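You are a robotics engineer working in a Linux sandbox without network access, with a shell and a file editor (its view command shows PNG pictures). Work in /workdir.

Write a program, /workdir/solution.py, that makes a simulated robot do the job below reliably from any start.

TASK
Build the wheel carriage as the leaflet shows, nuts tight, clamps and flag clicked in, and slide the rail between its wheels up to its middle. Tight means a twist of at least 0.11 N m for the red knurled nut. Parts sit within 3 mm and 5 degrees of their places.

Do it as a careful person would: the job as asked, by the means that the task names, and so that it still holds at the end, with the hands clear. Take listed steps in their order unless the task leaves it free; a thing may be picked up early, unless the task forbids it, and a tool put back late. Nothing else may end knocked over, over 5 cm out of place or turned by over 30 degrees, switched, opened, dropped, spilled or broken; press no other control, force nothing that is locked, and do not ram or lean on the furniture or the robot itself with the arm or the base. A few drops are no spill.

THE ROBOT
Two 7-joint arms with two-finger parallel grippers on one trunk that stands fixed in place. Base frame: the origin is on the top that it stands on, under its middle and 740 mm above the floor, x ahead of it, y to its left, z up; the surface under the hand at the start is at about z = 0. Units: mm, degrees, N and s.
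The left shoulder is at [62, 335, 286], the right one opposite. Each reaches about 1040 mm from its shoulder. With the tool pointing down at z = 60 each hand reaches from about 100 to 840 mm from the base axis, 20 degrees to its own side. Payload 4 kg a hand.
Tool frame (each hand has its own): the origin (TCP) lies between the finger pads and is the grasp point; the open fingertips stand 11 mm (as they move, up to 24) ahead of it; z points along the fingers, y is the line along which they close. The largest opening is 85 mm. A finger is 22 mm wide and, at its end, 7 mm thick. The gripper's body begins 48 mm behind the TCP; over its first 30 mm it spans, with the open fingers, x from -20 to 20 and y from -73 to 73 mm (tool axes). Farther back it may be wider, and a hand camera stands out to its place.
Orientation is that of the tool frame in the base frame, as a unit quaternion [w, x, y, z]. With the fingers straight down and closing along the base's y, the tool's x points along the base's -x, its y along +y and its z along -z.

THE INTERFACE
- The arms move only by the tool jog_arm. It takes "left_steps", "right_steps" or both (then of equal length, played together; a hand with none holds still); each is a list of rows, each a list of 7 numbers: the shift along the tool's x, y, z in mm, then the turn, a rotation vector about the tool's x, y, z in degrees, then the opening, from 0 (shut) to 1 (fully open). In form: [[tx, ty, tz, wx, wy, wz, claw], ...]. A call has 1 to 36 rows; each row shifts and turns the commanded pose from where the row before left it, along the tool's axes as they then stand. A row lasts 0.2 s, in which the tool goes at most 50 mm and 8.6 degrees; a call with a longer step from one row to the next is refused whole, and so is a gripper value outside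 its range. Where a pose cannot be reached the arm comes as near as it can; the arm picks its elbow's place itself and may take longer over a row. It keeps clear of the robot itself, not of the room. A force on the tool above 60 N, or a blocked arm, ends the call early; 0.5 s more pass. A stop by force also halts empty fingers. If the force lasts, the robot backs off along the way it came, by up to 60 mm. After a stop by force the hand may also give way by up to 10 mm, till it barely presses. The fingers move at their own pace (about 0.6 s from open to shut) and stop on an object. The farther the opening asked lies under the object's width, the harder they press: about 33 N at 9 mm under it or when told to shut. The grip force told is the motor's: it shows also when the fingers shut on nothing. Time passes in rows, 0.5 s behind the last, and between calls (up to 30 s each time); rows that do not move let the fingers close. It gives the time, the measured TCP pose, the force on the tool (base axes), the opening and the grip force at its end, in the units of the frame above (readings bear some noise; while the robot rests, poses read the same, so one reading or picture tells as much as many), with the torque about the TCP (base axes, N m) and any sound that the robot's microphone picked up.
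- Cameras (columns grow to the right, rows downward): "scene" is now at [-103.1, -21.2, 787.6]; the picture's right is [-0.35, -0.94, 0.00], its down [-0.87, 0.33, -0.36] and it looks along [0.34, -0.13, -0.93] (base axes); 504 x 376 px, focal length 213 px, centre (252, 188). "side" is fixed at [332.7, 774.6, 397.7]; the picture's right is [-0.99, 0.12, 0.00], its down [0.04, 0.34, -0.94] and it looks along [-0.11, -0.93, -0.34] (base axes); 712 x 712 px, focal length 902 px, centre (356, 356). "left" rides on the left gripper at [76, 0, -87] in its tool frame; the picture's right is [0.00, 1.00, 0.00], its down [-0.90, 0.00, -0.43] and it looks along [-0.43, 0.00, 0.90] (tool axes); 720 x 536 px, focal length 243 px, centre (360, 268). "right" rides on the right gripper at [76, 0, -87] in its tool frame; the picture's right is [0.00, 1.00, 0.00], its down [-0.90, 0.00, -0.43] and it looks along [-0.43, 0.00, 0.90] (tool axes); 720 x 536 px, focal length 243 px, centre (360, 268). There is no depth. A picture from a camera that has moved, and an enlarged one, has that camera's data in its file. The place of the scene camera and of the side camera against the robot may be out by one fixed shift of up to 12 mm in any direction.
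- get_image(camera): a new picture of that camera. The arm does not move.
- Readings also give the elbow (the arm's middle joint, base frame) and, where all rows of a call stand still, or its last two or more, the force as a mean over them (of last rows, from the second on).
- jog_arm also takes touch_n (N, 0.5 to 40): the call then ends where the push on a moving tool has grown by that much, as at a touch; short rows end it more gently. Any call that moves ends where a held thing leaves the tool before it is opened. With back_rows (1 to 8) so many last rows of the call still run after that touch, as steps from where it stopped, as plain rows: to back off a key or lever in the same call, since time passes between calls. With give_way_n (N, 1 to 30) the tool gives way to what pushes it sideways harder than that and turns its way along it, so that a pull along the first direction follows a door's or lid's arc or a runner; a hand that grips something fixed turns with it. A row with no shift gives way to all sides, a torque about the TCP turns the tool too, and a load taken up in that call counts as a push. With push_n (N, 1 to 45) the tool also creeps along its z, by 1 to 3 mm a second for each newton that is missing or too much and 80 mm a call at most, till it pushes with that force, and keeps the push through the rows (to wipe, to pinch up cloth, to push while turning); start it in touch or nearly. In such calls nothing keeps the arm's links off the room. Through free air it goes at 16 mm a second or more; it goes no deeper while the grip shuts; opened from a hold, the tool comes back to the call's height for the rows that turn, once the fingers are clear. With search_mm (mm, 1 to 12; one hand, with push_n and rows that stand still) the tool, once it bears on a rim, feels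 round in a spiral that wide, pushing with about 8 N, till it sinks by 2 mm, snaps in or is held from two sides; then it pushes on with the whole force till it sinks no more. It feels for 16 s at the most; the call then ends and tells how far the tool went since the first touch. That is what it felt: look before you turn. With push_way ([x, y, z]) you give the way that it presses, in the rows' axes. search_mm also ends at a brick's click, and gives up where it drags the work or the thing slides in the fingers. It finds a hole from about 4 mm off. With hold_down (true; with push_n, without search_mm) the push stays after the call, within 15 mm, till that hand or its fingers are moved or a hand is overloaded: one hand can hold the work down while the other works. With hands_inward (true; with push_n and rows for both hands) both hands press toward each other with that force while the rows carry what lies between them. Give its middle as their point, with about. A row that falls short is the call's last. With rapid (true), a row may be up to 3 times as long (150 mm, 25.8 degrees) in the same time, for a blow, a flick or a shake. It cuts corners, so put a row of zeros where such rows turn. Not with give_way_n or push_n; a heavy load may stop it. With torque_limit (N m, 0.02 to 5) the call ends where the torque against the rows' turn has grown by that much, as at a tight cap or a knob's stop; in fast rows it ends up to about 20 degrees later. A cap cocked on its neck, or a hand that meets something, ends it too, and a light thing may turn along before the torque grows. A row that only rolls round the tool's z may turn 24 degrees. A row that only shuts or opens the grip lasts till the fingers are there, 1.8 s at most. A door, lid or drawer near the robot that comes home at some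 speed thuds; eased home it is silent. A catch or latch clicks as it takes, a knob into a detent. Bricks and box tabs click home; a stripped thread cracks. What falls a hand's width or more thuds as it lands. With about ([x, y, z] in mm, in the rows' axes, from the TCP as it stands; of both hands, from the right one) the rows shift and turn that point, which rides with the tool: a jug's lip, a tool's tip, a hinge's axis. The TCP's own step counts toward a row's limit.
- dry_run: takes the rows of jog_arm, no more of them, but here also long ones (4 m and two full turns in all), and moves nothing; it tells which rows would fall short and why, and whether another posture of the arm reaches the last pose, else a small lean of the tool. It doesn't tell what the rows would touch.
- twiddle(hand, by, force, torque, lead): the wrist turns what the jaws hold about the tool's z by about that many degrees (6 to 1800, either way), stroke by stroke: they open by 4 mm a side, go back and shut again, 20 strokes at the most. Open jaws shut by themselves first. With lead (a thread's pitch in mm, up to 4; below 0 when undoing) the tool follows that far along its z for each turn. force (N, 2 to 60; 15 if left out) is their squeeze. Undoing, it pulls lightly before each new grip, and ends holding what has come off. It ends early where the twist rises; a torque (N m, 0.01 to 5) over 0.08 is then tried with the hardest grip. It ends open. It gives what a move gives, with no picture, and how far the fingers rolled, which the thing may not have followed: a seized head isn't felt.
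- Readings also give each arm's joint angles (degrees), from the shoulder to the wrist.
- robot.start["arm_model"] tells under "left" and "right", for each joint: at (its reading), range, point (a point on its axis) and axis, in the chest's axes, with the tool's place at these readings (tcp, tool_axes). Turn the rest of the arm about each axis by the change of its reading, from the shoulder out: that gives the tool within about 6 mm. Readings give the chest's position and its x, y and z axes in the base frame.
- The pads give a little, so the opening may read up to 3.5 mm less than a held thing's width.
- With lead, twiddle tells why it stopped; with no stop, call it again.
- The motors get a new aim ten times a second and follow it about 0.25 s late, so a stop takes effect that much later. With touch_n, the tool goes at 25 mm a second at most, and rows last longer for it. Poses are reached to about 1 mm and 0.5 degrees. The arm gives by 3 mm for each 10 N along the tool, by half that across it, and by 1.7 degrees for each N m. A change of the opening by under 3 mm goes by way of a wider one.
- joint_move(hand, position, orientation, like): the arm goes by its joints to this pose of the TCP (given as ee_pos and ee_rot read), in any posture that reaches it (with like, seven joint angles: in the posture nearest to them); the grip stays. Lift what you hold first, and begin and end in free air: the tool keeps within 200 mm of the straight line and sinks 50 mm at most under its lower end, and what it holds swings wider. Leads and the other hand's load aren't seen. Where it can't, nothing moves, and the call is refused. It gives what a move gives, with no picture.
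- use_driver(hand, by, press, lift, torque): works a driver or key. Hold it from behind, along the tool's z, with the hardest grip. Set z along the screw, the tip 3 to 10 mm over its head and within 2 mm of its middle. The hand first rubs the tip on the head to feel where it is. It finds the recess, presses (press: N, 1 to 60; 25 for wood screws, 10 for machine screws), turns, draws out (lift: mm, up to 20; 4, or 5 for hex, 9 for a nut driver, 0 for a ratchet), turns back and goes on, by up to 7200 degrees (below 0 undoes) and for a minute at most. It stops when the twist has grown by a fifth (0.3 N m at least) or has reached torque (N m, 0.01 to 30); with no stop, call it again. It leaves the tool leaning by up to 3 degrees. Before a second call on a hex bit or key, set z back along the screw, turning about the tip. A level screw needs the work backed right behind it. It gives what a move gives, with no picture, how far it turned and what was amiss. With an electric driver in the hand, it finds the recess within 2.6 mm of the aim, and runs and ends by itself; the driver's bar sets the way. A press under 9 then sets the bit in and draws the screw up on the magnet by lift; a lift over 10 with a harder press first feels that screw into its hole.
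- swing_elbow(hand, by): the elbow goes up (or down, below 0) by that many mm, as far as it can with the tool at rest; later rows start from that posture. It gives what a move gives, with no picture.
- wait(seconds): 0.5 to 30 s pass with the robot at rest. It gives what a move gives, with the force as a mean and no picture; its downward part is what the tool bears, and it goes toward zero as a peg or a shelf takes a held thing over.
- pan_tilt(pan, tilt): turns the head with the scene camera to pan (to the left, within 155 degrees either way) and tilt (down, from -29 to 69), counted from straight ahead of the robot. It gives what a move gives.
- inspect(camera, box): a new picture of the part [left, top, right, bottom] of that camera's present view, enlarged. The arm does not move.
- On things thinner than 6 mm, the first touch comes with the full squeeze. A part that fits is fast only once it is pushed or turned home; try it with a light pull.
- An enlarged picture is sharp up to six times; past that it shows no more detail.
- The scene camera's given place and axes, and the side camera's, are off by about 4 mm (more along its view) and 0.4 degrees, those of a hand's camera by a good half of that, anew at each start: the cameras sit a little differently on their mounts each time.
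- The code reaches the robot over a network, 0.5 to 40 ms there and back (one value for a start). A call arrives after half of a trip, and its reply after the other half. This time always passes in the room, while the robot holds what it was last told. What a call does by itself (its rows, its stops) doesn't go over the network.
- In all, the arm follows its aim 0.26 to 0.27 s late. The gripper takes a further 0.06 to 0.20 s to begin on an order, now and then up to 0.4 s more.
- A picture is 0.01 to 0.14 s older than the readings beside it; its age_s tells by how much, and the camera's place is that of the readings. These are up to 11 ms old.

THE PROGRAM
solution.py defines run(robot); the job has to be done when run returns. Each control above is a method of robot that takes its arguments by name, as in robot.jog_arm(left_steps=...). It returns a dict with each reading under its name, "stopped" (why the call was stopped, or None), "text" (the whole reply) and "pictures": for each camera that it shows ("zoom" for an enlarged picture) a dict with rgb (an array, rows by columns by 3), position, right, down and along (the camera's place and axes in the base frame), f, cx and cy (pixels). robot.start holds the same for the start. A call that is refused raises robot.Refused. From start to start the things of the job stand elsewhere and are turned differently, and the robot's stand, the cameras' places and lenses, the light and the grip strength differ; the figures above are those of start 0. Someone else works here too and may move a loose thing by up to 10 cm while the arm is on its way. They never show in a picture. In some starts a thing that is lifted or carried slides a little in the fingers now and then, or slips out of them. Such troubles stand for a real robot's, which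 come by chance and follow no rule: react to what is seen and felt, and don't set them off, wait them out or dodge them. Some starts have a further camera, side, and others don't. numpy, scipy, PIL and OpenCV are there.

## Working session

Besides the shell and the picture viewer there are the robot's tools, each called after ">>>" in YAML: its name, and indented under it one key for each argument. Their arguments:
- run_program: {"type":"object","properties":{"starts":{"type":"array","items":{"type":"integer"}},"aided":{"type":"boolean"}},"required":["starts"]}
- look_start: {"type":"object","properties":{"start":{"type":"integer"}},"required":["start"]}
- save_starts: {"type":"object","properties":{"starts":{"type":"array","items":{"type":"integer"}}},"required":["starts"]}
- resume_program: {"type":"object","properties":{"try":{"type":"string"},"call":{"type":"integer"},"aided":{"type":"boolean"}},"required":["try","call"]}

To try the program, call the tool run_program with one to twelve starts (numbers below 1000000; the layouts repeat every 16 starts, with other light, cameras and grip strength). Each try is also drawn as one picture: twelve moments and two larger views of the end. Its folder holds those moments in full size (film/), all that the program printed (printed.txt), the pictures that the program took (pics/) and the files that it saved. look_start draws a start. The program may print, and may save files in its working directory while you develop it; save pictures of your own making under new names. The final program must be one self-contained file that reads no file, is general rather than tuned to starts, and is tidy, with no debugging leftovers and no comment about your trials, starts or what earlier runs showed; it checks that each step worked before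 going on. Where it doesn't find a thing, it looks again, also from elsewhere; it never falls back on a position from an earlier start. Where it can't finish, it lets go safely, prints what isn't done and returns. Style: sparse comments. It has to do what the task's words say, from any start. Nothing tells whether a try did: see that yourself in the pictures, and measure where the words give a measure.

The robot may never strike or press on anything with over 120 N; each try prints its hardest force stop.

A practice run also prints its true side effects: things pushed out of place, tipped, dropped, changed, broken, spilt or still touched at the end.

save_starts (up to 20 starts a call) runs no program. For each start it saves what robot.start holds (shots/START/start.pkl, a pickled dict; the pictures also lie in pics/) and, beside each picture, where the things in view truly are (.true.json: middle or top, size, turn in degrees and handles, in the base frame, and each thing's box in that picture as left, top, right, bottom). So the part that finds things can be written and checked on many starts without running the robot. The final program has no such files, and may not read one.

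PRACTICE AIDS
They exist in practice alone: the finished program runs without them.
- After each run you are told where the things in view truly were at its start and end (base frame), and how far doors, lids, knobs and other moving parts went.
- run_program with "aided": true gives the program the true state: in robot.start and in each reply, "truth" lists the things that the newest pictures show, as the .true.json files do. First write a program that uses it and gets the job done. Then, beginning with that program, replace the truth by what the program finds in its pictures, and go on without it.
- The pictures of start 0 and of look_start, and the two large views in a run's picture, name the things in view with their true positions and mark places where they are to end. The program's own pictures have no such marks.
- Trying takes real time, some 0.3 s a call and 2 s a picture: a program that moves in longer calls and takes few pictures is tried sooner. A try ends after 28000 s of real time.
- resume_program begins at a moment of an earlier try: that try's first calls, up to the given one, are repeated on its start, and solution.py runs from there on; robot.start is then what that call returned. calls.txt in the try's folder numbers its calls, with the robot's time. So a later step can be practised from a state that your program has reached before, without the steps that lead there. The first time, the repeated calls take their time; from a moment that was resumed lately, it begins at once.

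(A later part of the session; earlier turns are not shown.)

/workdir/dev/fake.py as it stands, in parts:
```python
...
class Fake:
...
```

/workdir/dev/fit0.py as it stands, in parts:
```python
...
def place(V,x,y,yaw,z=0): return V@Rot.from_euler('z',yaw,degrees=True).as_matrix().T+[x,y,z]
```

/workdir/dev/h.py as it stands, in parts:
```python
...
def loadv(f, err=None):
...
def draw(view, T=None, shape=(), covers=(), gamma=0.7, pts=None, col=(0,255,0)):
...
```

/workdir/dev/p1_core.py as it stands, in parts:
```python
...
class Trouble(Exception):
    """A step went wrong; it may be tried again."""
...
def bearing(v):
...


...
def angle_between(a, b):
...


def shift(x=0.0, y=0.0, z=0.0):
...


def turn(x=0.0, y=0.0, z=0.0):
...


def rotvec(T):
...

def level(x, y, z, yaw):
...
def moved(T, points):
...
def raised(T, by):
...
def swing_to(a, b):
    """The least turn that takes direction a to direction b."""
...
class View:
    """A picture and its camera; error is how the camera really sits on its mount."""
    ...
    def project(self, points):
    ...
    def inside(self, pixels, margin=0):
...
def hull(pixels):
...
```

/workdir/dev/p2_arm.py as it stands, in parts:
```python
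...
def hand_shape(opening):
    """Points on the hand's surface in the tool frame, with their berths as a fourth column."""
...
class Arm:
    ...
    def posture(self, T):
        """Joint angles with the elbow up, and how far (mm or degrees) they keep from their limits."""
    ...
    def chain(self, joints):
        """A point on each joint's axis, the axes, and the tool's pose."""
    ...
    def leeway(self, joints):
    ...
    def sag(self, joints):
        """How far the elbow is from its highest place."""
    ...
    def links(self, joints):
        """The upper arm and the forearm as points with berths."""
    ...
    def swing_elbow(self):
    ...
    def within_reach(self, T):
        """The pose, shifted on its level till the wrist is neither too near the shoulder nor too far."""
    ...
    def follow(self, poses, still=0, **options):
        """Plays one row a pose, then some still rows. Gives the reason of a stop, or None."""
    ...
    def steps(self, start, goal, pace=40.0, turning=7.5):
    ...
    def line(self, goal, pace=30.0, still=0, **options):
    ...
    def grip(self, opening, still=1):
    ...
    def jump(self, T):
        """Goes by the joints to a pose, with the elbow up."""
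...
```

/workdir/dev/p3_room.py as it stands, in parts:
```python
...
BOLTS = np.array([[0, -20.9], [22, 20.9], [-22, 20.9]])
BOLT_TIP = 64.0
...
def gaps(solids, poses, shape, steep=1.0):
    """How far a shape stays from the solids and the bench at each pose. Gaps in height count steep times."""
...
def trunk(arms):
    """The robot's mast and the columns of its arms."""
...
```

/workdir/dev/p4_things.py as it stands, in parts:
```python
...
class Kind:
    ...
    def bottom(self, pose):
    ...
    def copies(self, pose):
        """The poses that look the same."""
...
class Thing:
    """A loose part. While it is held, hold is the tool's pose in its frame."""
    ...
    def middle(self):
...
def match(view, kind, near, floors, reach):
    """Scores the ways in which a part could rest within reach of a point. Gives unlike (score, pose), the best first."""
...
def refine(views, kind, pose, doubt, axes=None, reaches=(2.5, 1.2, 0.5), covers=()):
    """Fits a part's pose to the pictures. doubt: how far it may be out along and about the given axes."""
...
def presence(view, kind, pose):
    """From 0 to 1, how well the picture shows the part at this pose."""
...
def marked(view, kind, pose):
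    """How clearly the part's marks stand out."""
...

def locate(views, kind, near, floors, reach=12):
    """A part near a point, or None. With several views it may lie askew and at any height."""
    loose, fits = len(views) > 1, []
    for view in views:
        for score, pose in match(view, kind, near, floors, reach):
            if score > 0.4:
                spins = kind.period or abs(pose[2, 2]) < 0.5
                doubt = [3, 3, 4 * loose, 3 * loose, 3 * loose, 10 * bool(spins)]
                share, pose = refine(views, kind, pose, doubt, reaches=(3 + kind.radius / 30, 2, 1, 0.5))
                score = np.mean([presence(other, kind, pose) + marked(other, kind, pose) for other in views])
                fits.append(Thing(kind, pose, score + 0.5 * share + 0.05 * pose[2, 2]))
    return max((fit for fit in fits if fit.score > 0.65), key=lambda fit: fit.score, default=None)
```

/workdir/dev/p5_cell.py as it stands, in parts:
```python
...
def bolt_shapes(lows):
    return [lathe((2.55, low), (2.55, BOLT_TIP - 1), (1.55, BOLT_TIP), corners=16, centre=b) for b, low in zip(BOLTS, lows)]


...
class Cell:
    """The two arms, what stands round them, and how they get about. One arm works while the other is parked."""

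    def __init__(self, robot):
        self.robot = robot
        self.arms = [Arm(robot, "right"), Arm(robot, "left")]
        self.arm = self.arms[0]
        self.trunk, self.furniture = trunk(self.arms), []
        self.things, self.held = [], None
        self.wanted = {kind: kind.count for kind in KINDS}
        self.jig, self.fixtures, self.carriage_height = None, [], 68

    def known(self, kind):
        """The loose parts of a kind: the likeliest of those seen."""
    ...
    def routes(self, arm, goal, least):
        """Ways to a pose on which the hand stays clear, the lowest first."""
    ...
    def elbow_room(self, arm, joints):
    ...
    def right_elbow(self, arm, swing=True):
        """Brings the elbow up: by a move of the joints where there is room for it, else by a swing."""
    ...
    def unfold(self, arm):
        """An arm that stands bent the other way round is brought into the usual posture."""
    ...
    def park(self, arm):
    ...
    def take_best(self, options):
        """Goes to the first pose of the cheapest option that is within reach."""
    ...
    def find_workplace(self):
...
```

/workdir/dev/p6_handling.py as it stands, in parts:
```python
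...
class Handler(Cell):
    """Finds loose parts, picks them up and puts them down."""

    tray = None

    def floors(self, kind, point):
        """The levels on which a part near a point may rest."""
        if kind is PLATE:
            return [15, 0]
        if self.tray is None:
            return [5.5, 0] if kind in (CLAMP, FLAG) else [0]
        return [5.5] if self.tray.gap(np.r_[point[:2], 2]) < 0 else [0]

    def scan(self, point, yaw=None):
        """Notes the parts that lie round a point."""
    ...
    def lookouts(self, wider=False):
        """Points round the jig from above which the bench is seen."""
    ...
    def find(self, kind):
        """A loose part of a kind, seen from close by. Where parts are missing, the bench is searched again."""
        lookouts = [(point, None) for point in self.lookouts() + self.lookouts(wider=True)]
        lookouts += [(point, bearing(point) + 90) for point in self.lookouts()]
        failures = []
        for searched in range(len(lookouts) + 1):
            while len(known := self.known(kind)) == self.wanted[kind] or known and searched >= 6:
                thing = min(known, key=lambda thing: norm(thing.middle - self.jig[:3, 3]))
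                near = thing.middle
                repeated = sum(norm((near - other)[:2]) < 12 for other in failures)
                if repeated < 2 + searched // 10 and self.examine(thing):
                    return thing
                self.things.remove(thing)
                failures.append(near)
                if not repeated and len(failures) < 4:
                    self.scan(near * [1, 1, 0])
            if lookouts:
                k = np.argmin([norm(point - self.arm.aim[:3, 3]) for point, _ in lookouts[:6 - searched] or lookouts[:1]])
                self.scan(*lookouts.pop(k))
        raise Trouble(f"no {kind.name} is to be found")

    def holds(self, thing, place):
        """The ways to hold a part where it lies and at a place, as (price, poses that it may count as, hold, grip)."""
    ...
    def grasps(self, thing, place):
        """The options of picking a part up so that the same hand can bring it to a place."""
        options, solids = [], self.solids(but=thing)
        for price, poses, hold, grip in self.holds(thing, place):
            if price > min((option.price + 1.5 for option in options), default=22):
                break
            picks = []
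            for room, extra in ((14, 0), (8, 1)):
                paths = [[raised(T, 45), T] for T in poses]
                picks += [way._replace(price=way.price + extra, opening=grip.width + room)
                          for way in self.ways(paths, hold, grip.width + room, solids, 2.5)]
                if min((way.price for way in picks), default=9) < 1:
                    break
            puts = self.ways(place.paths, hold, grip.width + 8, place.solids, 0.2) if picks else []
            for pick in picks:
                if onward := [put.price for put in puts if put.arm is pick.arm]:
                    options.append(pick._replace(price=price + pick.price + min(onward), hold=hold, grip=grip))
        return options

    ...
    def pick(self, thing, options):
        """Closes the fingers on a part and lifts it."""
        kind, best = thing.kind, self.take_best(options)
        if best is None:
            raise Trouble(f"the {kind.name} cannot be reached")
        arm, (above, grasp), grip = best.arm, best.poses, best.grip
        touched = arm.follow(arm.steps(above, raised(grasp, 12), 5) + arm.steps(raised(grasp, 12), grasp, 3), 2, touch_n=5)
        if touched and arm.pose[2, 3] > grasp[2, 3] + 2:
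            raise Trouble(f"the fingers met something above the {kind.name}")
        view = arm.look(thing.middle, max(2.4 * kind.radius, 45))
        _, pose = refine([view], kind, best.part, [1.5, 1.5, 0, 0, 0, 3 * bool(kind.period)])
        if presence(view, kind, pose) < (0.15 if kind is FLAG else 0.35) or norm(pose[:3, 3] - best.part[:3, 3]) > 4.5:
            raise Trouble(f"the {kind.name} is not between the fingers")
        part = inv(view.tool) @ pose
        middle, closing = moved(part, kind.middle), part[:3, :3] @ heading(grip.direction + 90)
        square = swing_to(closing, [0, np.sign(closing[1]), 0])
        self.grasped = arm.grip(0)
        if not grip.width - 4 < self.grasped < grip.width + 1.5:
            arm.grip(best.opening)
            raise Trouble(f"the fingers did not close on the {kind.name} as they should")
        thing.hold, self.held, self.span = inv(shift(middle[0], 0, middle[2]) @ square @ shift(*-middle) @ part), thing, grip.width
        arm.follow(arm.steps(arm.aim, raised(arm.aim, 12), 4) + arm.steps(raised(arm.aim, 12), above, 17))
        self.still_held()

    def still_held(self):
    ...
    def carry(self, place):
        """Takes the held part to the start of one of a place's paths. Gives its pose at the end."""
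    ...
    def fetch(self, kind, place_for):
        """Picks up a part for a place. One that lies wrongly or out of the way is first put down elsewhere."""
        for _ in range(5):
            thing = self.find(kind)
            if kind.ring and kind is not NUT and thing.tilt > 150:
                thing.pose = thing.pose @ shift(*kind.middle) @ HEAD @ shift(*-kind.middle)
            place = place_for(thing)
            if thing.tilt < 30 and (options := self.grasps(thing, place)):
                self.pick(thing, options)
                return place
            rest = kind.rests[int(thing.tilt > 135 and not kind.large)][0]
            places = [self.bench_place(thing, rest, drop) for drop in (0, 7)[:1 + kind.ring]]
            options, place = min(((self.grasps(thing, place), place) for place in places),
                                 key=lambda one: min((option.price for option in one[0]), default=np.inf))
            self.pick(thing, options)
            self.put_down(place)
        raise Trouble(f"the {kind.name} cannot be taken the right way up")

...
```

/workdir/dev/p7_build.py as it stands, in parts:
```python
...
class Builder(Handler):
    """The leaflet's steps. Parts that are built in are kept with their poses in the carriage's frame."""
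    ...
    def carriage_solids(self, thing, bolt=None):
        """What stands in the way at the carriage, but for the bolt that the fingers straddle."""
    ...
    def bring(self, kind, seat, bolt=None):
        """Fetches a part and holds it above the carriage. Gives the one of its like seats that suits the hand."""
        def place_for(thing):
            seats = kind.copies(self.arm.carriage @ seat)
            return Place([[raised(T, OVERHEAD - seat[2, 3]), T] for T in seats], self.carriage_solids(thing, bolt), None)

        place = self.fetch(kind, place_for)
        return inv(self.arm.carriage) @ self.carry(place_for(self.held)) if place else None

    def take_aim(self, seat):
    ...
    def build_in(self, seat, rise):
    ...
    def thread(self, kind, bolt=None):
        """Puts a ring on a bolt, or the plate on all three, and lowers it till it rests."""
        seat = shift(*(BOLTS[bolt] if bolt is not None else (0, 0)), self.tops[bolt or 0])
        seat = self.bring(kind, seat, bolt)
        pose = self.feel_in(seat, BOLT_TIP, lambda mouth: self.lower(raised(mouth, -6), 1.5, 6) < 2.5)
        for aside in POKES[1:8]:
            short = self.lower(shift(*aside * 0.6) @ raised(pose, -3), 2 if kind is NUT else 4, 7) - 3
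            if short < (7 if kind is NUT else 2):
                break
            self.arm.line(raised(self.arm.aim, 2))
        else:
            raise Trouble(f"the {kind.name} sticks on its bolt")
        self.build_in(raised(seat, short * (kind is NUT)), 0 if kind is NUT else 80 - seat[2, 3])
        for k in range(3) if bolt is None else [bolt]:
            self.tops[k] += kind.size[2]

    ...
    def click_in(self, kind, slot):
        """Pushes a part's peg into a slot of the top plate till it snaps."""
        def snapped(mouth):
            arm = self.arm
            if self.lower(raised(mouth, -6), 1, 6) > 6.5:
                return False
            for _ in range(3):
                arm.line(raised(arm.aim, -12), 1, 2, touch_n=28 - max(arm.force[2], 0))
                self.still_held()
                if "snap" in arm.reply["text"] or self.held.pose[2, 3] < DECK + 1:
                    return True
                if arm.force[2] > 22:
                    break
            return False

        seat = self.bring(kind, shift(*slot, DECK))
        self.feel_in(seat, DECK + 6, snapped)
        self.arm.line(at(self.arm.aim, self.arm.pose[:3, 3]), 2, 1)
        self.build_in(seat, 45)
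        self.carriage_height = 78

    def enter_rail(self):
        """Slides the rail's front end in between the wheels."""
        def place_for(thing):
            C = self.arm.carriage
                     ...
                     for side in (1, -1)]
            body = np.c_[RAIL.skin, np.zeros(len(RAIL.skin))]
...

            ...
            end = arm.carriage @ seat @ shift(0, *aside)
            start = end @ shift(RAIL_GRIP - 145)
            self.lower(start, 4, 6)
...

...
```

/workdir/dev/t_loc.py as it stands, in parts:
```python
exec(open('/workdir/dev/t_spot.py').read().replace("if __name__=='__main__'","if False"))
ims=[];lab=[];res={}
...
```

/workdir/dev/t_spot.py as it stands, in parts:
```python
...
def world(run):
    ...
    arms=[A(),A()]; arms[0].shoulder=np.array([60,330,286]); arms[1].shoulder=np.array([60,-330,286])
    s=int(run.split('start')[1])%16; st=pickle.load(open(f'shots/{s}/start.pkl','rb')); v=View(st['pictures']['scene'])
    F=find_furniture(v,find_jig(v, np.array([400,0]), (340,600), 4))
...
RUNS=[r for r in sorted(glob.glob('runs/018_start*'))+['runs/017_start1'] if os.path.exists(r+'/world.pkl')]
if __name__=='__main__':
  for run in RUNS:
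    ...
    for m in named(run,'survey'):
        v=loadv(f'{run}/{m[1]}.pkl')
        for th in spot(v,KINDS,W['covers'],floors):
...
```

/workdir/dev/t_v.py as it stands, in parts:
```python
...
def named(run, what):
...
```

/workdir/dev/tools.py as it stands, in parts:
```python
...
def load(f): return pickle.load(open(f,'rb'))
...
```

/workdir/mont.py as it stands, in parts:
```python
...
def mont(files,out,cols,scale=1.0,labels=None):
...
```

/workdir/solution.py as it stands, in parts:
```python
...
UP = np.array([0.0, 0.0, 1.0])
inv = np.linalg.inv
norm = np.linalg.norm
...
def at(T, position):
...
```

```bash
cd /workdir; cat > dev/ed.py <<'E'
class F:
    def __init__(self, n):
        import glob; self.p=glob.glob(f'/workdir/dev/{n}*.py')[0]; self.s=open(self.p).read()
    def __call__(self, a, b):
        assert self.s.count(a)==1,(a,self.s.count(a)); self.s=self.s.replace(a,b); open(self.p,'w').write(self.s)
    def between(self, a, b, new):
        i=self.s.index(a); j=self.s.index(b,i+1); self.s=self.s[:i]+new+self.s[j:]; open(self.p,'w').write(self.s)
E
python - <<'E'
exec(open('/workdir/dev/ed.py').read())
f=F('p4')
f.s=f.s[:f.s.index('def locate(')]+'''def locate(views, kind, near, floors, reach=12):
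    """A part near a point, or None. With several views it may lie askew and at any height."""
    def fit(start, tilting):
        spins = kind.period or abs(start[2, 2]) < 0.5
        doubt = [3, 3, 4 * several, 3 * tilting, 3 * tilting, 10 * bool(spins)]
        share, pose = refine(views, kind, start, doubt, reaches=(3 + kind.radius / 30, 2, 1, 0.5))
        score = np.mean([presence(view, kind, pose) + marked(view, kind, pose) for view in views])
        return Thing(kind, pose, score + 0.5 * share + 0.05 * pose[2, 2])

    several = len(views) > 1
    fits = [(fit(start, several), start) for view in views for score, start in match(view, kind, near, floors, reach) if score > 0.4]
    thing, start = max(fits, key=lambda one: one[0].score, default=(None, None))
    if thing is None or thing.score < 0.65:
        return None
    if several and angle_between(thing.pose[2, :3], start[2, :3]) < 5:
        return fit(at(shift(), thing.middle) @ swing_to(thing.pose[:3, :3] @ start[2, :3], UP) @ shift(*-thing.middle) @ thing.pose, False)
    return thing
'''
f("fit(at(shift(), thing.middle) @","fit(shift(*thing.middle) @")
f=F('p5')
f("for b, low in zip(BOLTS, lows)]","\n            for b, low in zip(BOLTS, lows) if low < BOLT_TIP]")
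f("centre=b) \n","centre=b)\n")
f=F('p6')
f("lookouts[:6 - searched] or lookouts[:1]","lookouts[:max(6 - searched, 1)]")
f("    tray = None\n","    def __init__(self, robot):\n        super().__init__(robot)\n        self.tray, self.bad_grasps = None, []\n        self.span = self.grasped = None\n")
f('''                    options.append(pick._replace(price=price + pick.price + min(onward), hold=hold, grip=grip))''',
'''                    again = sum(3 * np.exp(-norm(rotvec(inv(T) @ pick.poses[1])) / 30)
                                for T in self.bad_grasps if norm(T[:3, 3] - pick.poses[1][:3, 3]) < 20)
                    options.append(pick._replace(price=price + pick.price + min(onward) + again, hold=hold, grip=grip))''')
f('''            raise Trouble(f"the fingers met''','''            self.bad_grasps += [grasp, grasp @ turn(z=180)]
            raise Trouble(f"the fingers met''')
f('''                self.pick(thing, options)
                return place
''','''                return self.pick(thing, options)
''')
f=F('p7')
f('''        place = self.fetch(kind, place_for)
        return inv(self.arm.carriage) @ self.carry(place_for(self.held)) if place else None
''','''        self.fetch(kind, place_for)
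        return inv(self.arm.carriage) @ self.carry(place_for(self.held))
''')
f("RAIL_GRIP - 145","RAIL_GRIP - 150")
f.between("        for aside in POKES[1:8]:","        self.build_in(raised(seat, short",'''        for aside in POKES[1:5]:
            short = self.lower(shift(*aside * 0.6) @ raised(pose, -3), 2 if kind is NUT else 4, 7) - 3
            if short < (7 if kind is NUT else 2):
                break
            self.arm.line(raised(self.arm.aim, 2))
        if short > 7:
            raise Trouble(f"the {kind.name} sticks on its bolt")
''')
f.between("        def snapped(mouth):","        seat = self.bring(kind, shift(*slot",'''        def snapped(mouth):
            return self.lower(raised(mouth, -18), 1, 30) < 13.5

''')
E
cat > dev/t_g.py <<'E'
exec(open('/workdir/dev/h.py').read()); exec(open('dev/fake.py').read())
import time, json
byname={k.name:k for k in KINDS}
for run in sorted(glob.glob('runs/018_start*'))+['runs/017_start1']:
    if not os.path.exists(run+'/world.pkl'): continue
    W=pickle.load(open(run+'/world.pkl','rb')); s=int(run.split('start')[1])
    r=Fake(s); c=Builder(r); c.find_workplace(); c.jig=W['jig']
    for a in c.arms: c.unfold(a); c.park(a); a.carriage=c.jig
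    for t in W['seen']:
        if t['name'] in byname:
            k=byname[t['name']]; rest=k.rests[0 if t['tilt']<45 else 1 if t['foot_top_z'][1]<15 else 2][0]
            c.things.append(Thing(k,level(*t['centre'][:2],t['centre'][2]-moved(rest,k.middle)[2],t['yaw'])@rest,1))
    out=[]; worst=0
    class Done(Exception): pass
    def find(kind): 
        ks=c.known(kind)
        if not ks: raise Trouble('none')
        return min(ks,key=lambda t:norm(t.middle-c.jig[:3,3]))
    def pick(thing,options):
        best=c.take_best(options)
        if best is None: raise Trouble('unreach')
        out.append(f"{thing.kind.name.split()[-1][:2]}{best.arm.side[0].upper()}{best.price:.0f}/{angle_between(best.poses[0][:3,2],-UP):.0f}")
        thing.hold=best.hold; c.held=thing; c.span=c.grasped=best.grip.width; c.arm.grip(c.span)
    c.find=find; c.pick=pick; c.check_hold=lambda v:None; c.measure_carriage=lambda *a:None
    for a in c.arms: a.look=a.picture=lambda *a:None
    def lower(pose,pace,force):
        c.arm.line(pose@c.held.hold,20); c.still_held(); return 0
    c.lower=lower
    for name,step,*args in c.steps()[1:-1]:
        if 'tighten' in name: continue
        t0=time.time()
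        try: step(*args)
        except Trouble as e: out.append(f'[{name}: {e}]'); c.held=None
        c.arm.line(raised(c.arm.aim,max(110-c.arm.aim[2,3],0)))
        worst=max(worst,time.time()-t0)
    print(s,' '.join(out),round(r.t),r.lifts,f'{worst:.1f}s')
E
python dev/t_g.py; python dev/t_spot.py
```

```text
018_start10 2321223132142221 [] extra [('v010', 'round spacer', [186, -86, 5]), ('v010', 'round spacer', [171, -17, 5]), ('v010', 'round spacer', [265, -57, 5]), ('v011', 'round spacer', [181, -89, 5]), ('v011', 'round spacer', [174, -21, 5]), ('v011', 'round spacer', [261, -61, 5])] flags [('v010', [271, 93, 15], 0), ('v012', [552, -251, 12], 90), ('v014', [198, -154, 15], 0)] 3.2
018_start11 3331142121033312 ['slotted rail'] extra [('v010', 'round spacer', [271, 109, 5]), ('v010', 'round spacer', [349, 182, 5]), ('v010', 'round spacer', [323, 238, 5]), 'tiltbel'] flags [('v009', [205, 116, 15], 0), ('v009', [276, 163, 15], 0), ('v010', [277, 162, 15], 0), ('v010', [435, 188, 15], 0), ('v010', [277, 307, 15], 0), ('v012', [368, -249, 20], 0), ('v014', [204, 114, 15], 0)] 2.8
018_start12 2222313411033311 ['slotted rail'] extra [('v010', 'round spacer', [132, -72, 5]), ('v011', 'round spacer', [208, -83, 5]), ('v011', 'round spacer', [160, -171, 5]), ('v014', 'round spacer', [132, -66, 5]), ('v014', 'round spacer', [211, -84, 5]), ('v014', 'round spacer', [163, -170, 5])] flags [('v012', [550, -284, 20], 0), ('v013', [443, -392, 15], 0)] 2.2
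018_start14 3233232311134322 [] extra [('v010', 'round spacer', [222, 146, 5]), ('v010', 'round spacer', [284, 161, 5]), ('v011', 'round spacer', [226, 143, 5]), ('v011', 'round spacer', [279, 168, 5]), ('v011', 'round spacer', [249, 64, 5])] flags [('v009', [147, 91, 15], 0), ('v010', [223, 142, 15], 0), ('v011', [254, 66, 15], 0), ('v011', [281, -52, 15], 0), ('v011', [272, -124, 15], 0), ('v012', [264, -289, 20], 0), ('v013', [110, -107, 15], 0), ('v013', [265, -289, 20], 0), ('v014', [109, -104, 15], 0)] 3.5
018_start15 2223222222112242 [] extra [('v009', 'round spacer', [539, 265, 5]), ('v009', 'round spacer', [423, 296, 5]), ('v010', 'round spacer', [457, 195, 5])] flags [('v009', [367, 285, 15], 0), ('v009', [418, 296, 15], 0), ('v009', [374, 335, 15], 0), ('v010', [461, 192, 15], 0), ('v010', [537, 265, 15], 0), ('v010', [586, 277, 15], 0), ('v010', [583, 374, 15], 0), ('v011', [188, -4, 20], 0), ('v012', [191, 2, 20], 0), ('v012', [373, -3, 15], 0), ('v013', [167, -8, 20], 0), ('v013', [192, 1, 20], 0), ('v014', [365, 282, 15], 0)] 4.3
018_start4 1224312322121222 [] extra [('v009', 'round spacer', [246, -58, 5]), ('v010', 'round spacer', [239, -62, 5]), ('v011', 'round spacer', [328, -132, 5]), ('v011', 'round spacer', [405, -129, 5]), ('v014', 'round spacer', [400, -131, 5])] flags [('v009', [271, -200, 15], 0), ('v012', [671, -362, 20], 0)] 3.1
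018_start5 4333313221123411 [] extra [('v009', 'round spacer', [260, 112, 5]), ('v009', 'round spacer', [186, 177, 5]), ('v010', 'round spacer', [251, 114, 5]), ('v010', 'round spacer', [188, 179, 5]), ('v010', 'round spacer', [288, 180, 5])] flags [('v010', [255, 113, 15], 0), ('v011', [313, 89, 15], 0), ('v012', [349, -286, 20], 0), ('v012', [344, -263, 20], 0), ('v013', [116, -75, 15], 0), ('v013', [232, -159, 15], 0), ('v014', [89, 61, 15], 0)] 3.4
017_start1 2233122212131312 [] extra [('v009', 'round spacer', [272, 220, 5]), ('v009', 'round spacer', [199, 319, 5]), ('v010', 'round spacer', [265, 221, 5]), ('v010', 'round spacer', [200, 327, 5]), ('v010', 'round spacer', [443, 207, 5]), ('v012', 'guide wheel', [436, -185, 5]), ('v012', 'round spacer', [438, -186, 5])] flags [('v009', [341, 237, 15], 0), ('v010', [342, 237, 15], 0), ('v011', [393, 140, 15], 0), ('v012', [435, -183, 15], 0), ('v014', [117, 138, 15], 0), ('v014', [235, 154, 15], 0)] 3.7Traceback (most recent call last):
  File "/workdir/dev/t_g.py", line 32, in <module>
    try: step(*args)
         ~~~~^^^^^^^
  File "dev/p7_build.py", line 102, in thread
    pose = self.feel_in(seat, BOLT_TIP, lambda mouth: self.lower(raised(mouth, -6), 1.5, 6) < 2.5)
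  File "dev/p7_build.py", line 84, in feel_in
    self.take_aim(seat)
    ~~~~~~~~~~~~~^^^^^^
  File "dev/p7_build.py", line 77, in take_aim
    thing.pose = view.tool @ inv(thing.hold)
                 ^^^^^^^^^
AttributeError: 'NoneType' object has no attribute 'tool'
```

```bash
cd /workdir; python - <<'E'
exec(open('/workdir/dev/ed.py').read())
f=F('p4'); f("- 0.1 * (kind is FLAG)","- 0.5 * (kind is FLAG)")
f=F('t_g'); f("c.lower=lower","c.lower=lower; c.take_aim=lambda s:None")
E
cat > dev/t_scan.py <<'E'
exec(open('/workdir/dev/t_spot.py').read().replace("if __name__=='__main__'","if False")); exec(open('dev/fake.py').read())
ims=[];lab=[]
for run in RUNS:
    W=pickle.load(open(run+'/world.pkl','rb')); c=Builder(Fake(int(run.split('start')[1]))); c.find_workplace(); c.jig=W['jig']; c.view_from=lambda *a:True; src={}
    for m in named(run,'survey'):
        v=loadv(f'{run}/{m[1]}.pkl'); c.arm.look=c.arm.picture=lambda *a:v; c.scan(np.zeros(3))
        for t in c.things: src.setdefault(id(t),(v,t))
    print(run[5:],[len([t for t in c.things if t.kind is k])-k.count for k in KINDS],'min',[round(min([t.score for t in c.known(k)] or [0]),2) for k in KINDS],
      'wrong',[(t.kind.name,round(t.score,2)) for k in KINDS if k is not FLAG for t in c.known(k) if min(norm(t.middle[:2]-s['centre'][:2])+99*(s['name']!=k.name) for s in W['seen'])>6])
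    for t in sorted([t for t in c.things if t.kind is FLAG],key=lambda t:-t.score):
        v=src[id(t)][0]; p=v.project(t.middle).astype(int); ims.append(draw(v,gamma=1).crop((p[0]-45,p[1]-45,p[0]+45,p[1]+45)).resize((140,140),Image.LANCZOS)); lab.append(run[-2:]+f' {t.score+.5:.2f} t{t.tilt:.0f}')
mont(ims,'v/a.png',9,1,labels=lab)
E
python dev/t_g.py & python dev/t_scan.py | sed 's/np.float64//g'; wait
```

```text
018_start10 [0, 0, 0, 0, 0, 0, 0, 0] min [0.98, 1.01, 1.29, 0.92, 0.89, 0.99, 0.31, 0.89] wrong []
018_start11 [-1, 0, 0, 0, 0, 0, 0, 0] min [0, 0.99, 1.22, 0.92, 0.87, 0.95, 0.4, 0.82] wrong []
018_start12 [-1, 0, 0, 0, 0, 0, 0, 0] min [0, 1.0, 1.28, 0.85, 0.8, 0.94, 0.44, 0.85] wrong []
018_start14 [0, 0, 0, 0, 0, 0, 0, 0] min [0.94, 1.0, 1.26, 0.97, 0.93, 0.95, 0.4, 0.83] wrong []
018_start15 [0, 0, 0, 0, 0, 0, 1, 0] min [0.97, 1.01, 1.2, 0.89, 0.92, 0.97, 0.44, 0.71] wrong []
018_start4 [0, 0, 0, 0, 0, 0, 0, 0] min [0.93, 1.0, 1.28, 0.9, 0.96, 0.95, 0.42, 0.84] wrong []
018_start5 [0, 0, 0, 0, 0, 0, 1, 0] min [0.95, 1.0, 1.3, 0.84, 0.89, 0.96, 0.37, 0.89] wrong []
017_start1 [0, 0, 0, 0, 0, 0, -1, 1] min [0.95, 1.01, 1.25, 0.87, 0.89, 0.91, 0, 0.9] wrong []
10 spR1/0 spR2/0 spR3/11 whR0/0 whR0/0 whR0/0 spR1/0 spL5/11 spL1/0 plL1/0 nuL0/0 nuL2/11 nuR3/0 [click the sensor flag in: none] clR2/0 clR1/0 raR0/0 245 0 1.0s
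11 spR5/11 spR2/0 spR2/0 whR0/0 whR0/0 whR0/0 spR1/0 spR1/0 spR1/0 plR0/0 nuR0/0 nuR0/0 nuL3/0 [click the sensor flag in: none] clL2/0 clL7/34 [click a belt clamp in: the belt clamp cannot be brought to its place] [slide the rail in: the left arm finds no way to its rest] 451 108 3.6s
12 [put a hex spacer on the lone bolt: unreach] spR2/0 spR2/0 whL3/0 whL0/0 whL0/0 spL1/0 spL1/0 spR3/0 plR2/0 nuR2/11 nuR2/11 nuR3/11 [click the sensor flag in: none] clR2/0 clR7/34 clR3/0 raR1/0 235 0 1.4s
14 spL5/11 spL2/0 spL2/0 whL0/0 whL2/0 whL0/0 spL1/0 spL1/0 spL2/0 plL1/0 nuL0/0 nuL0/0 nuL0/0 [click the sensor flag in: none] clL1/0 clL1/0 raL1/0 223 0 0.7s
15 spR1/0 spR2/0 spR3/11 whR0/0 whR2/11 whL3/0 spL1/0 spL1/0 spL1/0 plL0/0 nuL2/11 nuR3/0 nuR0/0 [click the sensor flag in: none] clR2/0 clR1/0 raR0/0 244 0 1.1s
4 spR1/0 spR2/0 spR3/11 whR0/0 whR0/0 whR0/0 spR2/0 spR1/0 spR1/0 plR0/0 nuR0/0 nuR0/0 nuR0/0 [click the sensor flag in: none] clR1/0 clR1/0 raR0/0 220 1 0.5s
5 spR3/11 spR2/0 spR2/0 whR0/0 whR0/0 whR0/0 spR1/0 spR3/11 spR2/0 plR0/0 nuR0/0 [put a nut on the first bolt of the pair: unreach] [put a nut on the second bolt of the pair: unreach] [click the sensor flag in: none] clR1/0 clR2/0 raR1/0 211 1 2.1s
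1 spR1/0 spR2/0 spR2/0 whR0/0 whR0/0 [put a guide wheel on the second bolt of the pair: unreach] [put a round spacer on the lone bolt: the right arm finds no way to its rest] [put a round spacer on the first bolt of the pair: the right arm finds no way to its rest] [put a round spacer on the second bolt of the pair: the right arm finds no way to its rest] [put the top plate on: the right arm finds no way to its rest] nuL3/0 nuL0/0 nuL0/0 [click the sensor flag in: none] clL1/0 clL1/0 raL0/0 1018 419 3.9s
```

View /workdir/v/a.png

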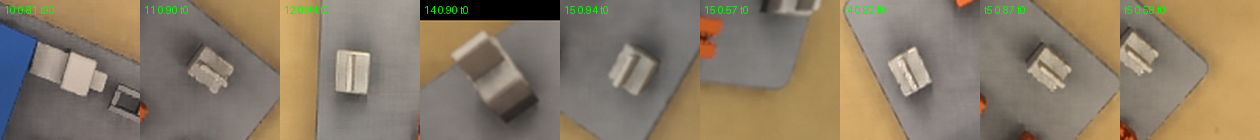

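```bash
cd /workdir; python - <<'E'
exec(open('/workdir/dev/ed.py').read())
f=F('p4'); f(" + 0.3 * (kind is WHEEL and score > 0.75) - 0.5 * (kind is FLAG)",""); f("HEX, FLAG, SPACER]","HEX, SPACER, FLAG]")
f("thing.score < 0.65:","thing.score < (0.95 if kind.ring else 0.7):")
f=F('p5')
f.between("    def known(self, kind):","        return [*self.trunk, *self.furniture, *self.fixtures",'''    def known(self, only=None):
        """The loose parts: the likeliest of those seen. Where two kinds claim a spot, the plainer one has it."""
        chosen = []
        for kind in KINDS:
            free = [thing for thing in self.things if thing.kind is kind and not any(thing.meets(other) for other in chosen)]
            chosen += sorted(free, key=lambda thing: -thing.score)[:self.wanted[kind]]
        return [thing for thing in chosen if only in (None, thing.kind)]

    def surroundings(self, but=None):
        loose = [thing.solid for thing in self.known() if thing is not but and thing is not self.held]
''')
f=F('p4')
f('''    @property
    def bodies''','''    def meets(self, other):
        return norm((self.middle - other.middle)[:2]) < (40 if self.kind is other.kind and self.kind.large else 11)

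    @property
    def bodies''')
f=F('p6')
f.between("            rivals = [other","            if norm((thing.middle - self.jig","            rivals = [other for other in self.things if other.kind is thing.kind and thing.meets(other)]\n")
f("        thing.hold, self.held, self.span =","        self.things = [other for other in self.things if not thing.meets(other)]\n        thing.hold, self.held, self.span =")
f("            self.things.remove(thing)\n            self.held = None","            self.held = None")
f("-thing.kind.bottom(thing.pose))\n","-thing.kind.bottom(thing.pose))\n        self.things.append(thing)\n")
f=F('p7'); f("        self.things.remove(thing)\n","")
f=F('t_g'); f("        thing.hold=best.hold;","        c.things.remove(thing); thing.hold=best.hold;")
f("    if not os.path.exists(run+'/world.pkl'): continue","    if not os.path.exists(run+'/world.pkl') or sys.argv[1:] and run.split('start')[1] not in sys.argv[1:]: continue")
f("    for name,step,*args in","""    if sys.argv[1:]:
        go0=c.go
        def go(goal,then=(),arm=None):
            a=arm or c.arm; j=a.joints; l=r.lifts; T=a.aim; ok=go0(goal,then,arm)
            if not ok and len(fails)<7: fails.append(1); print('  fail',a.side,T[:3,3].round(),j.round(),'->',goal[:3,3].round(),a.posture(goal)[0].round(),round(a.posture(goal)[1]),'lifts',r.lifts-l,'routes',len(list(c.routes(a,goal,0))),'now',a.joints.round(),round(c.elbow_room(a,a.posture(goal)[0])))
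            return ok
        c.go=go; fails=[]
    for name,step,*args in""")
E
python dev/t_scan.py | sed 's/np.float64//g' | cut -c1-150 & python dev/t_g.py 11 12 5 1 | cut -c1-260; wait
```

```text
018_start10 [0, 0, 0, 0, 0, 0, 3, 2] min [0.98, 1.01, 0.99, 0.92, 0.89, 0.99, 0.89, 0.81] wrong []
018_start11 [-1, 0, 0, 0, 0, 0, 3, 4] min [0, 0.99, 0.92, 0.92, 0.87, 0.95, 0.82, 0.9] wrong []
018_start12 [-1, 0, 0, 0, 0, 0, 3, 1] min [0, 1.0, 0.98, 0.85, 0.8, 0.94, 0.85, 0.94] wrong []
018_start14 [0, 0, 0, 0, 0, 0, 3, 6] min [0.94, 1.0, 0.96, 0.97, 0.93, 0.95, 0.83, 0.9] wrong []
018_start15 [0, 0, 0, 0, 0, 0, 3, 9] min [0.97, 1.01, 0.9, 0.89, 0.92, 0.97, 0.71, 0.94] wrong []
018_start4 [0, 0, 0, 0, 0, 0, 3, 1] min [0.93, 1.0, 0.98, 0.9, 0.96, 0.95, 0.84, 0.92] wrong []
018_start5 [0, 0, 0, 0, 0, 0, 3, 6] min [0.95, 1.0, 1.0, 0.84, 0.89, 0.96, 0.89, 0.87] wrong []
017_start1 [0, 0, 1, 0, 0, 0, 4, 4] min [0.95, 1.01, 0.95, 0.87, 0.89, 0.91, 0.9, 0.8] wrong []
  fail right [ 100. -557.  400.] [-77. -12.   3. 100.   1.  92.  -1.] -> [109.  37.  72.] [ 75.  33.   0. 113. -13.  41. -41.] 72 lifts 0 routes 12 now [-22. -23.   0. 107.   3.  99. -23.] 40
  fail left [ 290. -239.   73.] [ -95.  -58. -125.   98.  -94.   65.  -67.] -> [ 297. -155.   50.] [ 88.  54.   0. 123. -60. -55.   3.] 58 lifts 6 routes 13 now [-1627. -4454.   -45.  1589.  1093.  5643. -1590.] 40
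  fail left [ 292. -212.   66.] [-1627. -4454.   -45.  1589.  1093.  5643. -1590.] -> [ 361. -252.   50.] [ 40.  63.   0.  81. -76.  58. 137.] 28 lifts 6 routes 14 now [ 1542.   -57.   816.    88.  -240.   324. -1509.] 37
  fail left [ 292. -212.   66.] [ 1542.   -57.   816.    88.  -240.   324. -1509.] -> [340. -79.  50.] [  77.   72.    0.   55.   35.   98. -147.] 15 lifts 6 routes 13 now [ 6447.   765.  5117.  5281.  5708.  3240. -4513.] 40
  fail left [ 292. -212.   66.] [ 6447.   765.  5117.  5281.  5708.  3240. -4513.] -> [ 340. -252.   50.] [ 67.  54.   0. 117.  -8. -47.   2.] 66 lifts 6 routes 14 now [ 451.   46.  216. -114. -112.  -26. -549.] 40
  fail left [ 292. -212.   66.] [ 451.   46.  216. -114. -112.  -26. -549.] -> [ 350. -250.   50.] [ 48.  56.   0. 108.  52. -45. -15.] 68 lifts 6 routes 14 now [-1030.  1556.  1443.  3122.   865.  2018.  -669.] 40
  fail left [ 292. -212.   66.] [-1030.  1556.  1443.  3122.   865.  2018.  -669.] -> [ 294. -166.   50.] [  93.   59.    0.   96.   72.   61. -150.] 15 lifts 6 routes 13 now [-130.  237.   22.  586.  235.  117. -426.] 40
11 spR5/11 spR2/0 spR2/0 whR0/0 whR0/0 whR0/0 spR1/0 spR1/0 spR1/0 plR0/0 nuR0/0 nuR0/0 nuL3/0 [click the sensor flag in: none] clL2/0 clL7/34 [click a belt clamp in: the belt clamp cannot be brought to its place] [slide the rail in: the left arm finds no way 
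12 [put a hex spacer on the lone bolt: unreach] spR2/0 spR2/0 whL3/0 whL0/0 whL0/0 spL1/0 spL1/0 spR3/0 plR2/0 nuR2/11 nuR2/11 nuR3/11 [click the sensor flag in: none] clR2/0 clR7/34 clR3/0 raR1/0 235 0 1.4s
5 spR3/11 spR2/0 spR2/0 whR0/0 whR0/0 whR0/0 spR1/0 spR3/11 spR2/0 plR0/0 nuR0/0 [put a nut on the first bolt of the pair: unreach] [put a nut on the second bolt of the pair: unreach] [click the sensor flag in: none] clR1/0 clR2/0 raR1/0 211 1 2.9s
  fail right [315.  39. 110.] [-122.  -33. -171.  102.   -6.   46.   14.] -> [202. 322.  70.] [ 78.  62.   0.  48.   0.  70. -15.] 43 lifts 6 routes 14 now [-365. -360.  -52.  101. -126.  241.  -60.] 40
  fail right [252. 196.  88.] [-365. -360.  -52.  101. -126.  241.  -60.] -> [202. 322.  70.] [  78.   62.    0.   48.   -0.   70. -105.] 43 lifts 6 routes 14 now [214. -99. 427. 399. 258. 537.  68.] 40
  fail right [252. 196.  88.] [214. -99. 427. 399. 258. 537.  68.] -> [202. 322.  70.] [78. 62.  0. 48.  0. 70. 30.] 43 lifts 6 routes 12 now [  35. -352. 1185. 2014. -122.   -3.  741.] 40
  fail right [252. 196.  88.] [  35. -352. 1185. 2014. -122.   -3.  741.] -> [202. 322.  70.] [ 78.  62.   0.  48.   0.  70. -60.] 43 lifts 6 routes 10 now [-1661.    61.  -947.  -635.  -980.  -507.    23.] 40
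  fail right [252. 196.  88.] [-1661.    61.  -947.  -635.  -980.  -507.    23.] -> [202. 322.  70.] [  78.   62.    0.   48.   -0.   70. -135.] 30 lifts 6 routes 14 now [ -417.   310. -2091.   174.   959.   -56.  1023.] 40
  fail right [252. 196.  88.] [ -417.   310. -2091.   174.   959.   -56.  1023.] -> [202. 322.  70.] [78. 62.  0. 48.  0. 70. 15.] 43 lifts 6 routes 10 now [-370.  132. -191.  125. -295.  189.  335.] 40
  fail right [252. 196.  88.] [-370.  132. -191.  125. -295.  189.  335.] -> [202. 322.  70.] [  78.   62.    0.   48.   -0.   70. -150.] 15 lifts 6 routes 14 now [ 205.  638.  241.  277.  -93.  842. 1038.] 40
1 spR1/0 spR2/0 spR2/0 whR0/0 whR0/0 [put a guide wheel on the second bolt of the pair: unreach] [put a round spacer on the lone bolt: the right arm finds no way to its rest] [put a round spacer on the first bolt of the pair: the right arm finds no way to its 
```

```bash
cd /workdir; python - <<'E'
exec(open('/workdir/dev/ed.py').read())
f=F('p5')
f.between("    def right_elbow(","    def go(",'''    def right_elbow(self, arm, swing=True):
        """Brings the elbow up: by a move of the joints at a height where there is room for it, else by a swing."""
        solids, shape = self.solids(), self.shape(arm)
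        for height in (190, 280, 400):
            top = arm.within_reach(raised(arm.aim, max(height - arm.aim[2, 3], 0)))
            rise = arm.steps(arm.aim, top, 30)
            line = np.linspace(functools.reduce(arm.track, rise, arm.joints), arm.posture(top)[0], 12)
            if (arm.leeway(line[0]) > 0 and gaps(solids, rise, shape).min() > min(10, gaps(solids, [arm.aim], shape)[0] - 3)
                    and gaps(solids, [arm.chain(joints)[2] for joints in line], shape).min() > 25
                    and min(self.elbow_room(arm, joints) for joints in line) > min(15, self.elbow_room(arm, arm.joints) - 3)
                    and not arm.follow(rise) and arm.jump(top)):
                return
        if swing:
            arm.swing_elbow()

''')
f('''        for _ in range(6):
            ways =''','''        if abs(arm.joints[2]) > 50:
            self.right_elbow(arm)
        for _ in range(6):
            ways =''')
f=F('t_g')
f("        if best is None: raise Trouble('unreach')","        if best is None: raise Trouble(f'unreach {thing.middle.round()} {len(options)}')")
f("round(r.t),r.lifts,","round(r.t),r.lifts,getattr(r,'jumps',0),")
E
python dev/t_g.py 11 12 5 1 | cut -c1-330
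```

```text
  fail right [ 100. -557.  400.] [-77. -12.   3. 100.   1.  92.  -1.] -> [109.  37.  72.] [ 75.  33.   0. 113. -13.  41. -41.] 72 lifts 0 routes 12 now [-22. -23.   0. 106.   3.  99. -23.] 40
  fail left [ 149. -221.   72.] [ -70.  -65. -111.   79.  -60.   76.  -59.] -> [266.  31. 115.] [ 55.  24.   0. 118.  -0.  38. -70.] 75 lifts 7 routes 13 now [-1373.  -181.  -651. -1230. -1151.  -541. -2092.] 40
  fail left [ 149. -221.   72.] [-1373.  -181.  -651. -1230. -1151.  -541. -2092.] -> [266.  31. 115.] [ 55.  24.   0. 118.  -0.  38.  20.] 75 lifts 7 routes 13 now [   48.  -702.  1592. -1140.  1171.  1126. -2125.] 40
  fail left [ 149. -221.   72.] [   48.  -702.  1592. -1140.  1171.  1126. -2125.] -> [266.  31. 115.] [ 55.  24.   0. 118.   0.  38. 140.] 25 lifts 7 routes 13 now [ 3281.   204.  1849.   -79.  5860.    35. -7540.] 40
  fail left [ 149. -221.   72.] [ 3281.   204.  1849.   -79.  5860.    35. -7540.] -> [266.  31. 115.] [  55.   24.    0.  118.    0.   38. -130.] 35 lifts 7 routes 13 now [-301. -269.  362. -463.   68. -537. -383.] 40
  fail left [ 149. -221.   72.] [-301. -269.  362. -463.   68. -537. -383.] -> [266.  31. 115.] [ 55.  24.   0. 118.  -0.  38.  80.] 75 lifts 7 routes 13 now [   69.   120. -1262.   107. -1389.   174.  -941.] 40
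  fail left [ 149. -221.   72.] [   69.   120. -1262.   107. -1389.   174.  -941.] -> [266.  31. 115.] [ 55.  24.   0. 118.  -0.  38. -25.] 75 lifts 7 routes 13 now [ 922.  170. -929. -368.   16.   45. -161.] 40
11 spR5/11 spR2/0 spR2/0 whR0/0 whR0/0 whR0/0 spR1/0 spR1/0 spR1/0 plR0/0 nuR0/0 nuR0/0 nuL3/0 [put a nut on the second bolt of the pair: the red knurled nut cannot be brought to its place] [click the sensor flag in: none] [click a belt clamp in: the left arm finds no way to its rest] [click a belt clamp in: the left arm finds n
12 [put a hex spacer on the lone bolt: unreach [90. -1.  5.] 0] spR2/0 spR2/0 whL3/0 whL0/0 whL0/0 spL1/0 spL1/0 spR3/0 plR2/0 nuR2/11 nuR2/11 nuR3/11 [click the sensor flag in: none] clR2/0 clR7/34 clR3/0 raR1/0 256 0 6 1.3s
5 spR3/11 spR2/0 spR2/0 whR0/0 whR0/0 whR0/0 spR1/0 spR3/11 spR2/0 plR0/0 nuR0/0 [put a nut on the first bolt of the pair: unreach [ 68. -33.   6.] 0] [put a nut on the second bolt of the pair: unreach [ 68. -33.   6.] 0] [click the sensor flag in: none] clR1/0 clR2/0 raR1/0 218 0 5 2.2s
1 spR1/0 spR2/0 spR2/0 whR0/0 whR0/0 whR0/0 spR1/0 spR1/0 spR3/0 plR1/0 nuR0/0 nuR0/0 nuR0/0 [click the sensor flag in: none] clR1/0 clR1/0 raR0/0 234 0 5 0.5s
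```

```bash
cd /workdir; python - <<'E'
exec(open('/workdir/dev/ed.py').read())
f=F('p5')
f("and arm.sag(joints) < sag","and abs(joints[2]) < twist")
f("room, sag = min(25, self.elbow_room(arm, arm.joints) - 3), max(290, arm.sag(arm.joints) + 20)","room, twist = min(25, self.elbow_room(arm, arm.joints) - 3), max(50, abs(arm.joints[2]) + 10)")
f("len(lifts) > 2","len(lifts) > 3")
f("abs(arm.joints[2]) > 50","abs(arm.joints[2]) > 35")
f=F('p2'); f.between("    def sag(","    def links(","")
E
cat > dev/t_m.py <<'E'
exec(open('/workdir/dev/h.py').read()); exec(open('dev/fake.py').read())
r=Fake(5); c=Builder(r); c.find_workplace()
for a in c.arms: c.unfold(a); c.park(a); a.carriage=c.jig
for kind,p in ((NUT,(68,-33)),(HEX,(90,-1))):
    t=Thing(kind,shift(*p)); place=Place([[raised(T,50),T] for T in kind.copies(c.jig@shift(0,-20.9,52))],c.carriage_solids(t,0),None)
    for price,poses,hold,grip in c.holds(t,place):
        if grip.price: continue
        rows=[]
        for T in poses:
            P=[raised(T,45)@hold,T@hold]; rows.append((round(gaps(c.solids(),P,hand_shape(round(grip.width+8)),5).min()),[round(min(a.posture(x)[1] for x in P)) for a in c.arms],round(bearing(P[0][:2,0]))))
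        rows.sort(reverse=True)
        print(kind.name,round(price,1),round(np.degrees(np.arcsin(-(turn(z=-grip.direction)@hold)[0,2]))),rows[:3],len(c.ways(place.paths,hold,grip.width+8,place.solids,0)))
E
python dev/t_g.py | cut -c1-330 & python dev/t_m.py; wait
```

```text
red knurled nut 0.1 0 [(-23, [55, -1], 105), (-25, [55, 14], 120), (-28, [17, 83], -60)] 44
red knurled nut 2.0 -11 [(-20, [0, -6], 105), (-22, [7, 3], 120), (-25, [18, 13], 135)] 42
red knurled nut 2.0 11 [(-20, [-3, 66], -75), (-22, [7, 68], -60), (-25, [18, 70], -45)] 46
red knurled nut 3.9 -22 [(-14, [-58, -8], 105), (-16, [-66, -14], 90), (-17, [-39, -1], 120)] 41
red knurled nut 3.9 22 [(-14, [-58, 51], -75), (-16, [-66, 50], -90), (-17, [-39, 53], -60)] 46
red knurled nut 5.8 -34 [(-8, [-109, -9], 105), (-10, [-126, -14], 90), (-11, [-73, -3], 120)] 29
red knurled nut 5.8 34 [(-8, [-109, 36], -75), (-10, [-126, 35], -90), (-11, [-73, 38], -60)] 33
red knurled nut 7.6 -45 [(-9, [-89, -4], 120), (-10, [-29, 1], 135), (-12, [-15, 4], 150)] 16
red knurled nut 7.6 45 [(-9, [-89, 25], -60), (-10, [-29, 30], -45), (-12, [29, 36], -30)] 29
red knurled nut 9.4 -56 [(-4, [-84, -4], 120), (-5, [-16, 1], 135), (-8, [-8, 3], 150)] 10
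red knurled nut 9.4 56 [(-72, [55, 35], -165), (-72, [54, 33], -15), (-72, [48, 43], 180)] 24
hex spacer 0.5 0 [(-30, [86, 40], 150), (-30, [40, 86], -150), (-33, [86, -10], 90)] 10
hex spacer 2.7 -11 [(-21, [45, 17], 150), (-23, [17, 46], -150), (-34, [47, 23], 30)] 10
hex spacer 2.7 11 [(-21, [66, 74], -30), (-23, [74, 68], 30), (-34, [77, 57], 150)] 10
hex spacer 4.4 -22 [(-19, [8, 8], 150), (-21, [8, 9], -150), (-36, [0, 12], 30)] 10
hex spacer 4.4 22 [(-19, [56, 62], -30), (-21, [62, 58], 30), (-36, [54, -32], 90)] 10
hex spacer 6.3 -34 [(-14, [3, -8], -150), (-14, [-8, 4], 150), (-33, [-93, -13], 90)] 8
hex spacer 6.3 34 [(-14, [57, 50], -30), (-14, [50, 58], 30), (-33, [-93, 39], -90)] 8
hex spacer 8.2 -45 [(-8, [1, -14], -150), (-8, [-13, 1], 150), (-28, [-13, -139], -90)] 3
hex spacer 8.2 45 [(-8, [66, 38], -30), (-8, [38, 66], 30), (-28, [26, -139], 90)] 7
hex spacer 10.0 -56 [(-10, [-14, 0], 150), (-22, [0, -14], -150), (-45, [0, -6], -30)] 2
hex spacer 10.0 56 [(-78, [56, 27], -30), (-78, [39, 32], -150), (-78, [32, 40], 150)] 5
10 spR1/0 spR2/0 spR3/11 whR0/0 whR0/0 whR0/0 spR1/0 spL5/11 spL1/0 plL1/0 nuL0/0 nuL2/11 nuR3/0 [click the sensor flag in: none] clR2/0 clR1/0 raR0/0 248 0 6 0.9s
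11 spR4/11 spR2/0 spR2/0 whR0/0 whR0/0 whR0/0 spR1/0 spR1/0 spR1/0 plR0/0 nuR0/0 nuR0/0 nuL3/0 [click the sensor flag in: none] clL2/0 clL7/34 clL1/0 raL1/0 304 0 11 0.9s
12 [put a hex spacer on the lone bolt: unreach [90. -1.  5.] 0] spR2/0 spR2/0 whL3/0 whL0/0 whL0/0 spL1/0 spL1/0 spR3/0 plR2/0 nuR2/11 nuR2/11 nuR3/11 [click the sensor flag in: none] clR2/0 clR7/34 clR3/0 raR1/0 267 0 8 1.3s
14 spL5/11 spL2/0 spL2/0 whL0/0 whL2/0 whL0/0 spL1/0 spL1/0 spL2/0 plL1/0 nuL0/0 nuL0/0 nuL0/0 [click the sensor flag in: none] clL1/0 clL1/0 raL1/0 230 0 4 0.8s
15 spR1/0 spR2/0 spR3/11 whR0/0 whR2/11 whL3/0 spL1/0 spL1/0 spL1/0 plL0/0 nuL2/11 nuR3/0 nuR0/0 [click the sensor flag in: none] clR2/0 clR1/0 raR0/0 262 0 7 1.1s
4 spR1/0 spR2/0 spR3/11 whR0/0 whR0/0 whR0/0 spR2/0 spR1/0 spR1/0 plR0/0 nuR0/0 nuR0/0 nuR0/0 [click the sensor flag in: none] clR1/0 clR1/0 raR0/0 229 0 4 0.5s
5 spR3/11 spR2/0 spR2/0 whR0/0 whR0/0 whR0/0 spR1/0 spR3/11 spR2/0 plR0/0 nuR0/0 [put a nut on the first bolt of the pair: unreach [ 68. -33.   6.] 0] [put a nut on the second bolt of the pair: unreach [ 68. -33.   6.] 0] [click the sensor flag in: none] clR1/0 clR2/0 raR1/0 216 0 5 2.0s
1 spR1/0 spR2/0 spR2/0 whR0/0 whR0/0 whR0/0 spR1/0 spR1/0 spR3/0 plR1/0 nuR0/0 nuR0/0 nuR0/0 [click the sensor flag in: none] clR1/0 clR1/0 raR0/0 239 0 6 0.4s
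```

```bash
cd /workdir; cat > dev/t_n.py <<'E'
exec(open('/workdir/dev/t_spot.py').read().replace("if __name__=='__main__'","if False")); exec(open('dev/fake.py').read())
c=Cell(Fake(5)); ims=[];lab=[]
def wire(v):
    im=np.array(draw(v,gamma=.55))
    for s in c.trunk[:4]:
        p=v.project(s.corners); cv2.polylines(im,[np.int32(p[hull(p)])],True,(0,255,0),1)
    return Image.fromarray(im)
for run in ('runs/018_start5','runs/018_start12'):
    L=[loadv(f) for f in sorted(glob.glob(run+'/v0*.pkl'))[8:]]
    L=[v for v in L if v.inside(v.project([60,0,50]),40) and (np.array([60,0,50])-v.eye)@v.camera[:3,2]>0]
    for v in sorted(L,key=lambda v:v.eye[2])[:2]: ims.append(wire(v)); lab.append(run[-7:]+str(v.eye.round()))
for s in range(16):
    st=pickle.load(open(f'shots/{s}/start.pkl','rb'))
    if 'side' in st['pictures'] and len(ims)<6:
        v=View(st['pictures']['side']); p=v.project([40,0,60]).astype(int)
        if v.inside(p,90): ims.append(wire(v).crop((p[0]-160,p[1]-130,p[0]+160,p[1]+108)).resize((720,536),Image.LANCZOS)); lab.append(f'{s} {v.eye.round()}')
mont(ims,'v/a.png',3,.7,labels=lab)
E
python dev/t_n.py
```

```text
(no output)
```

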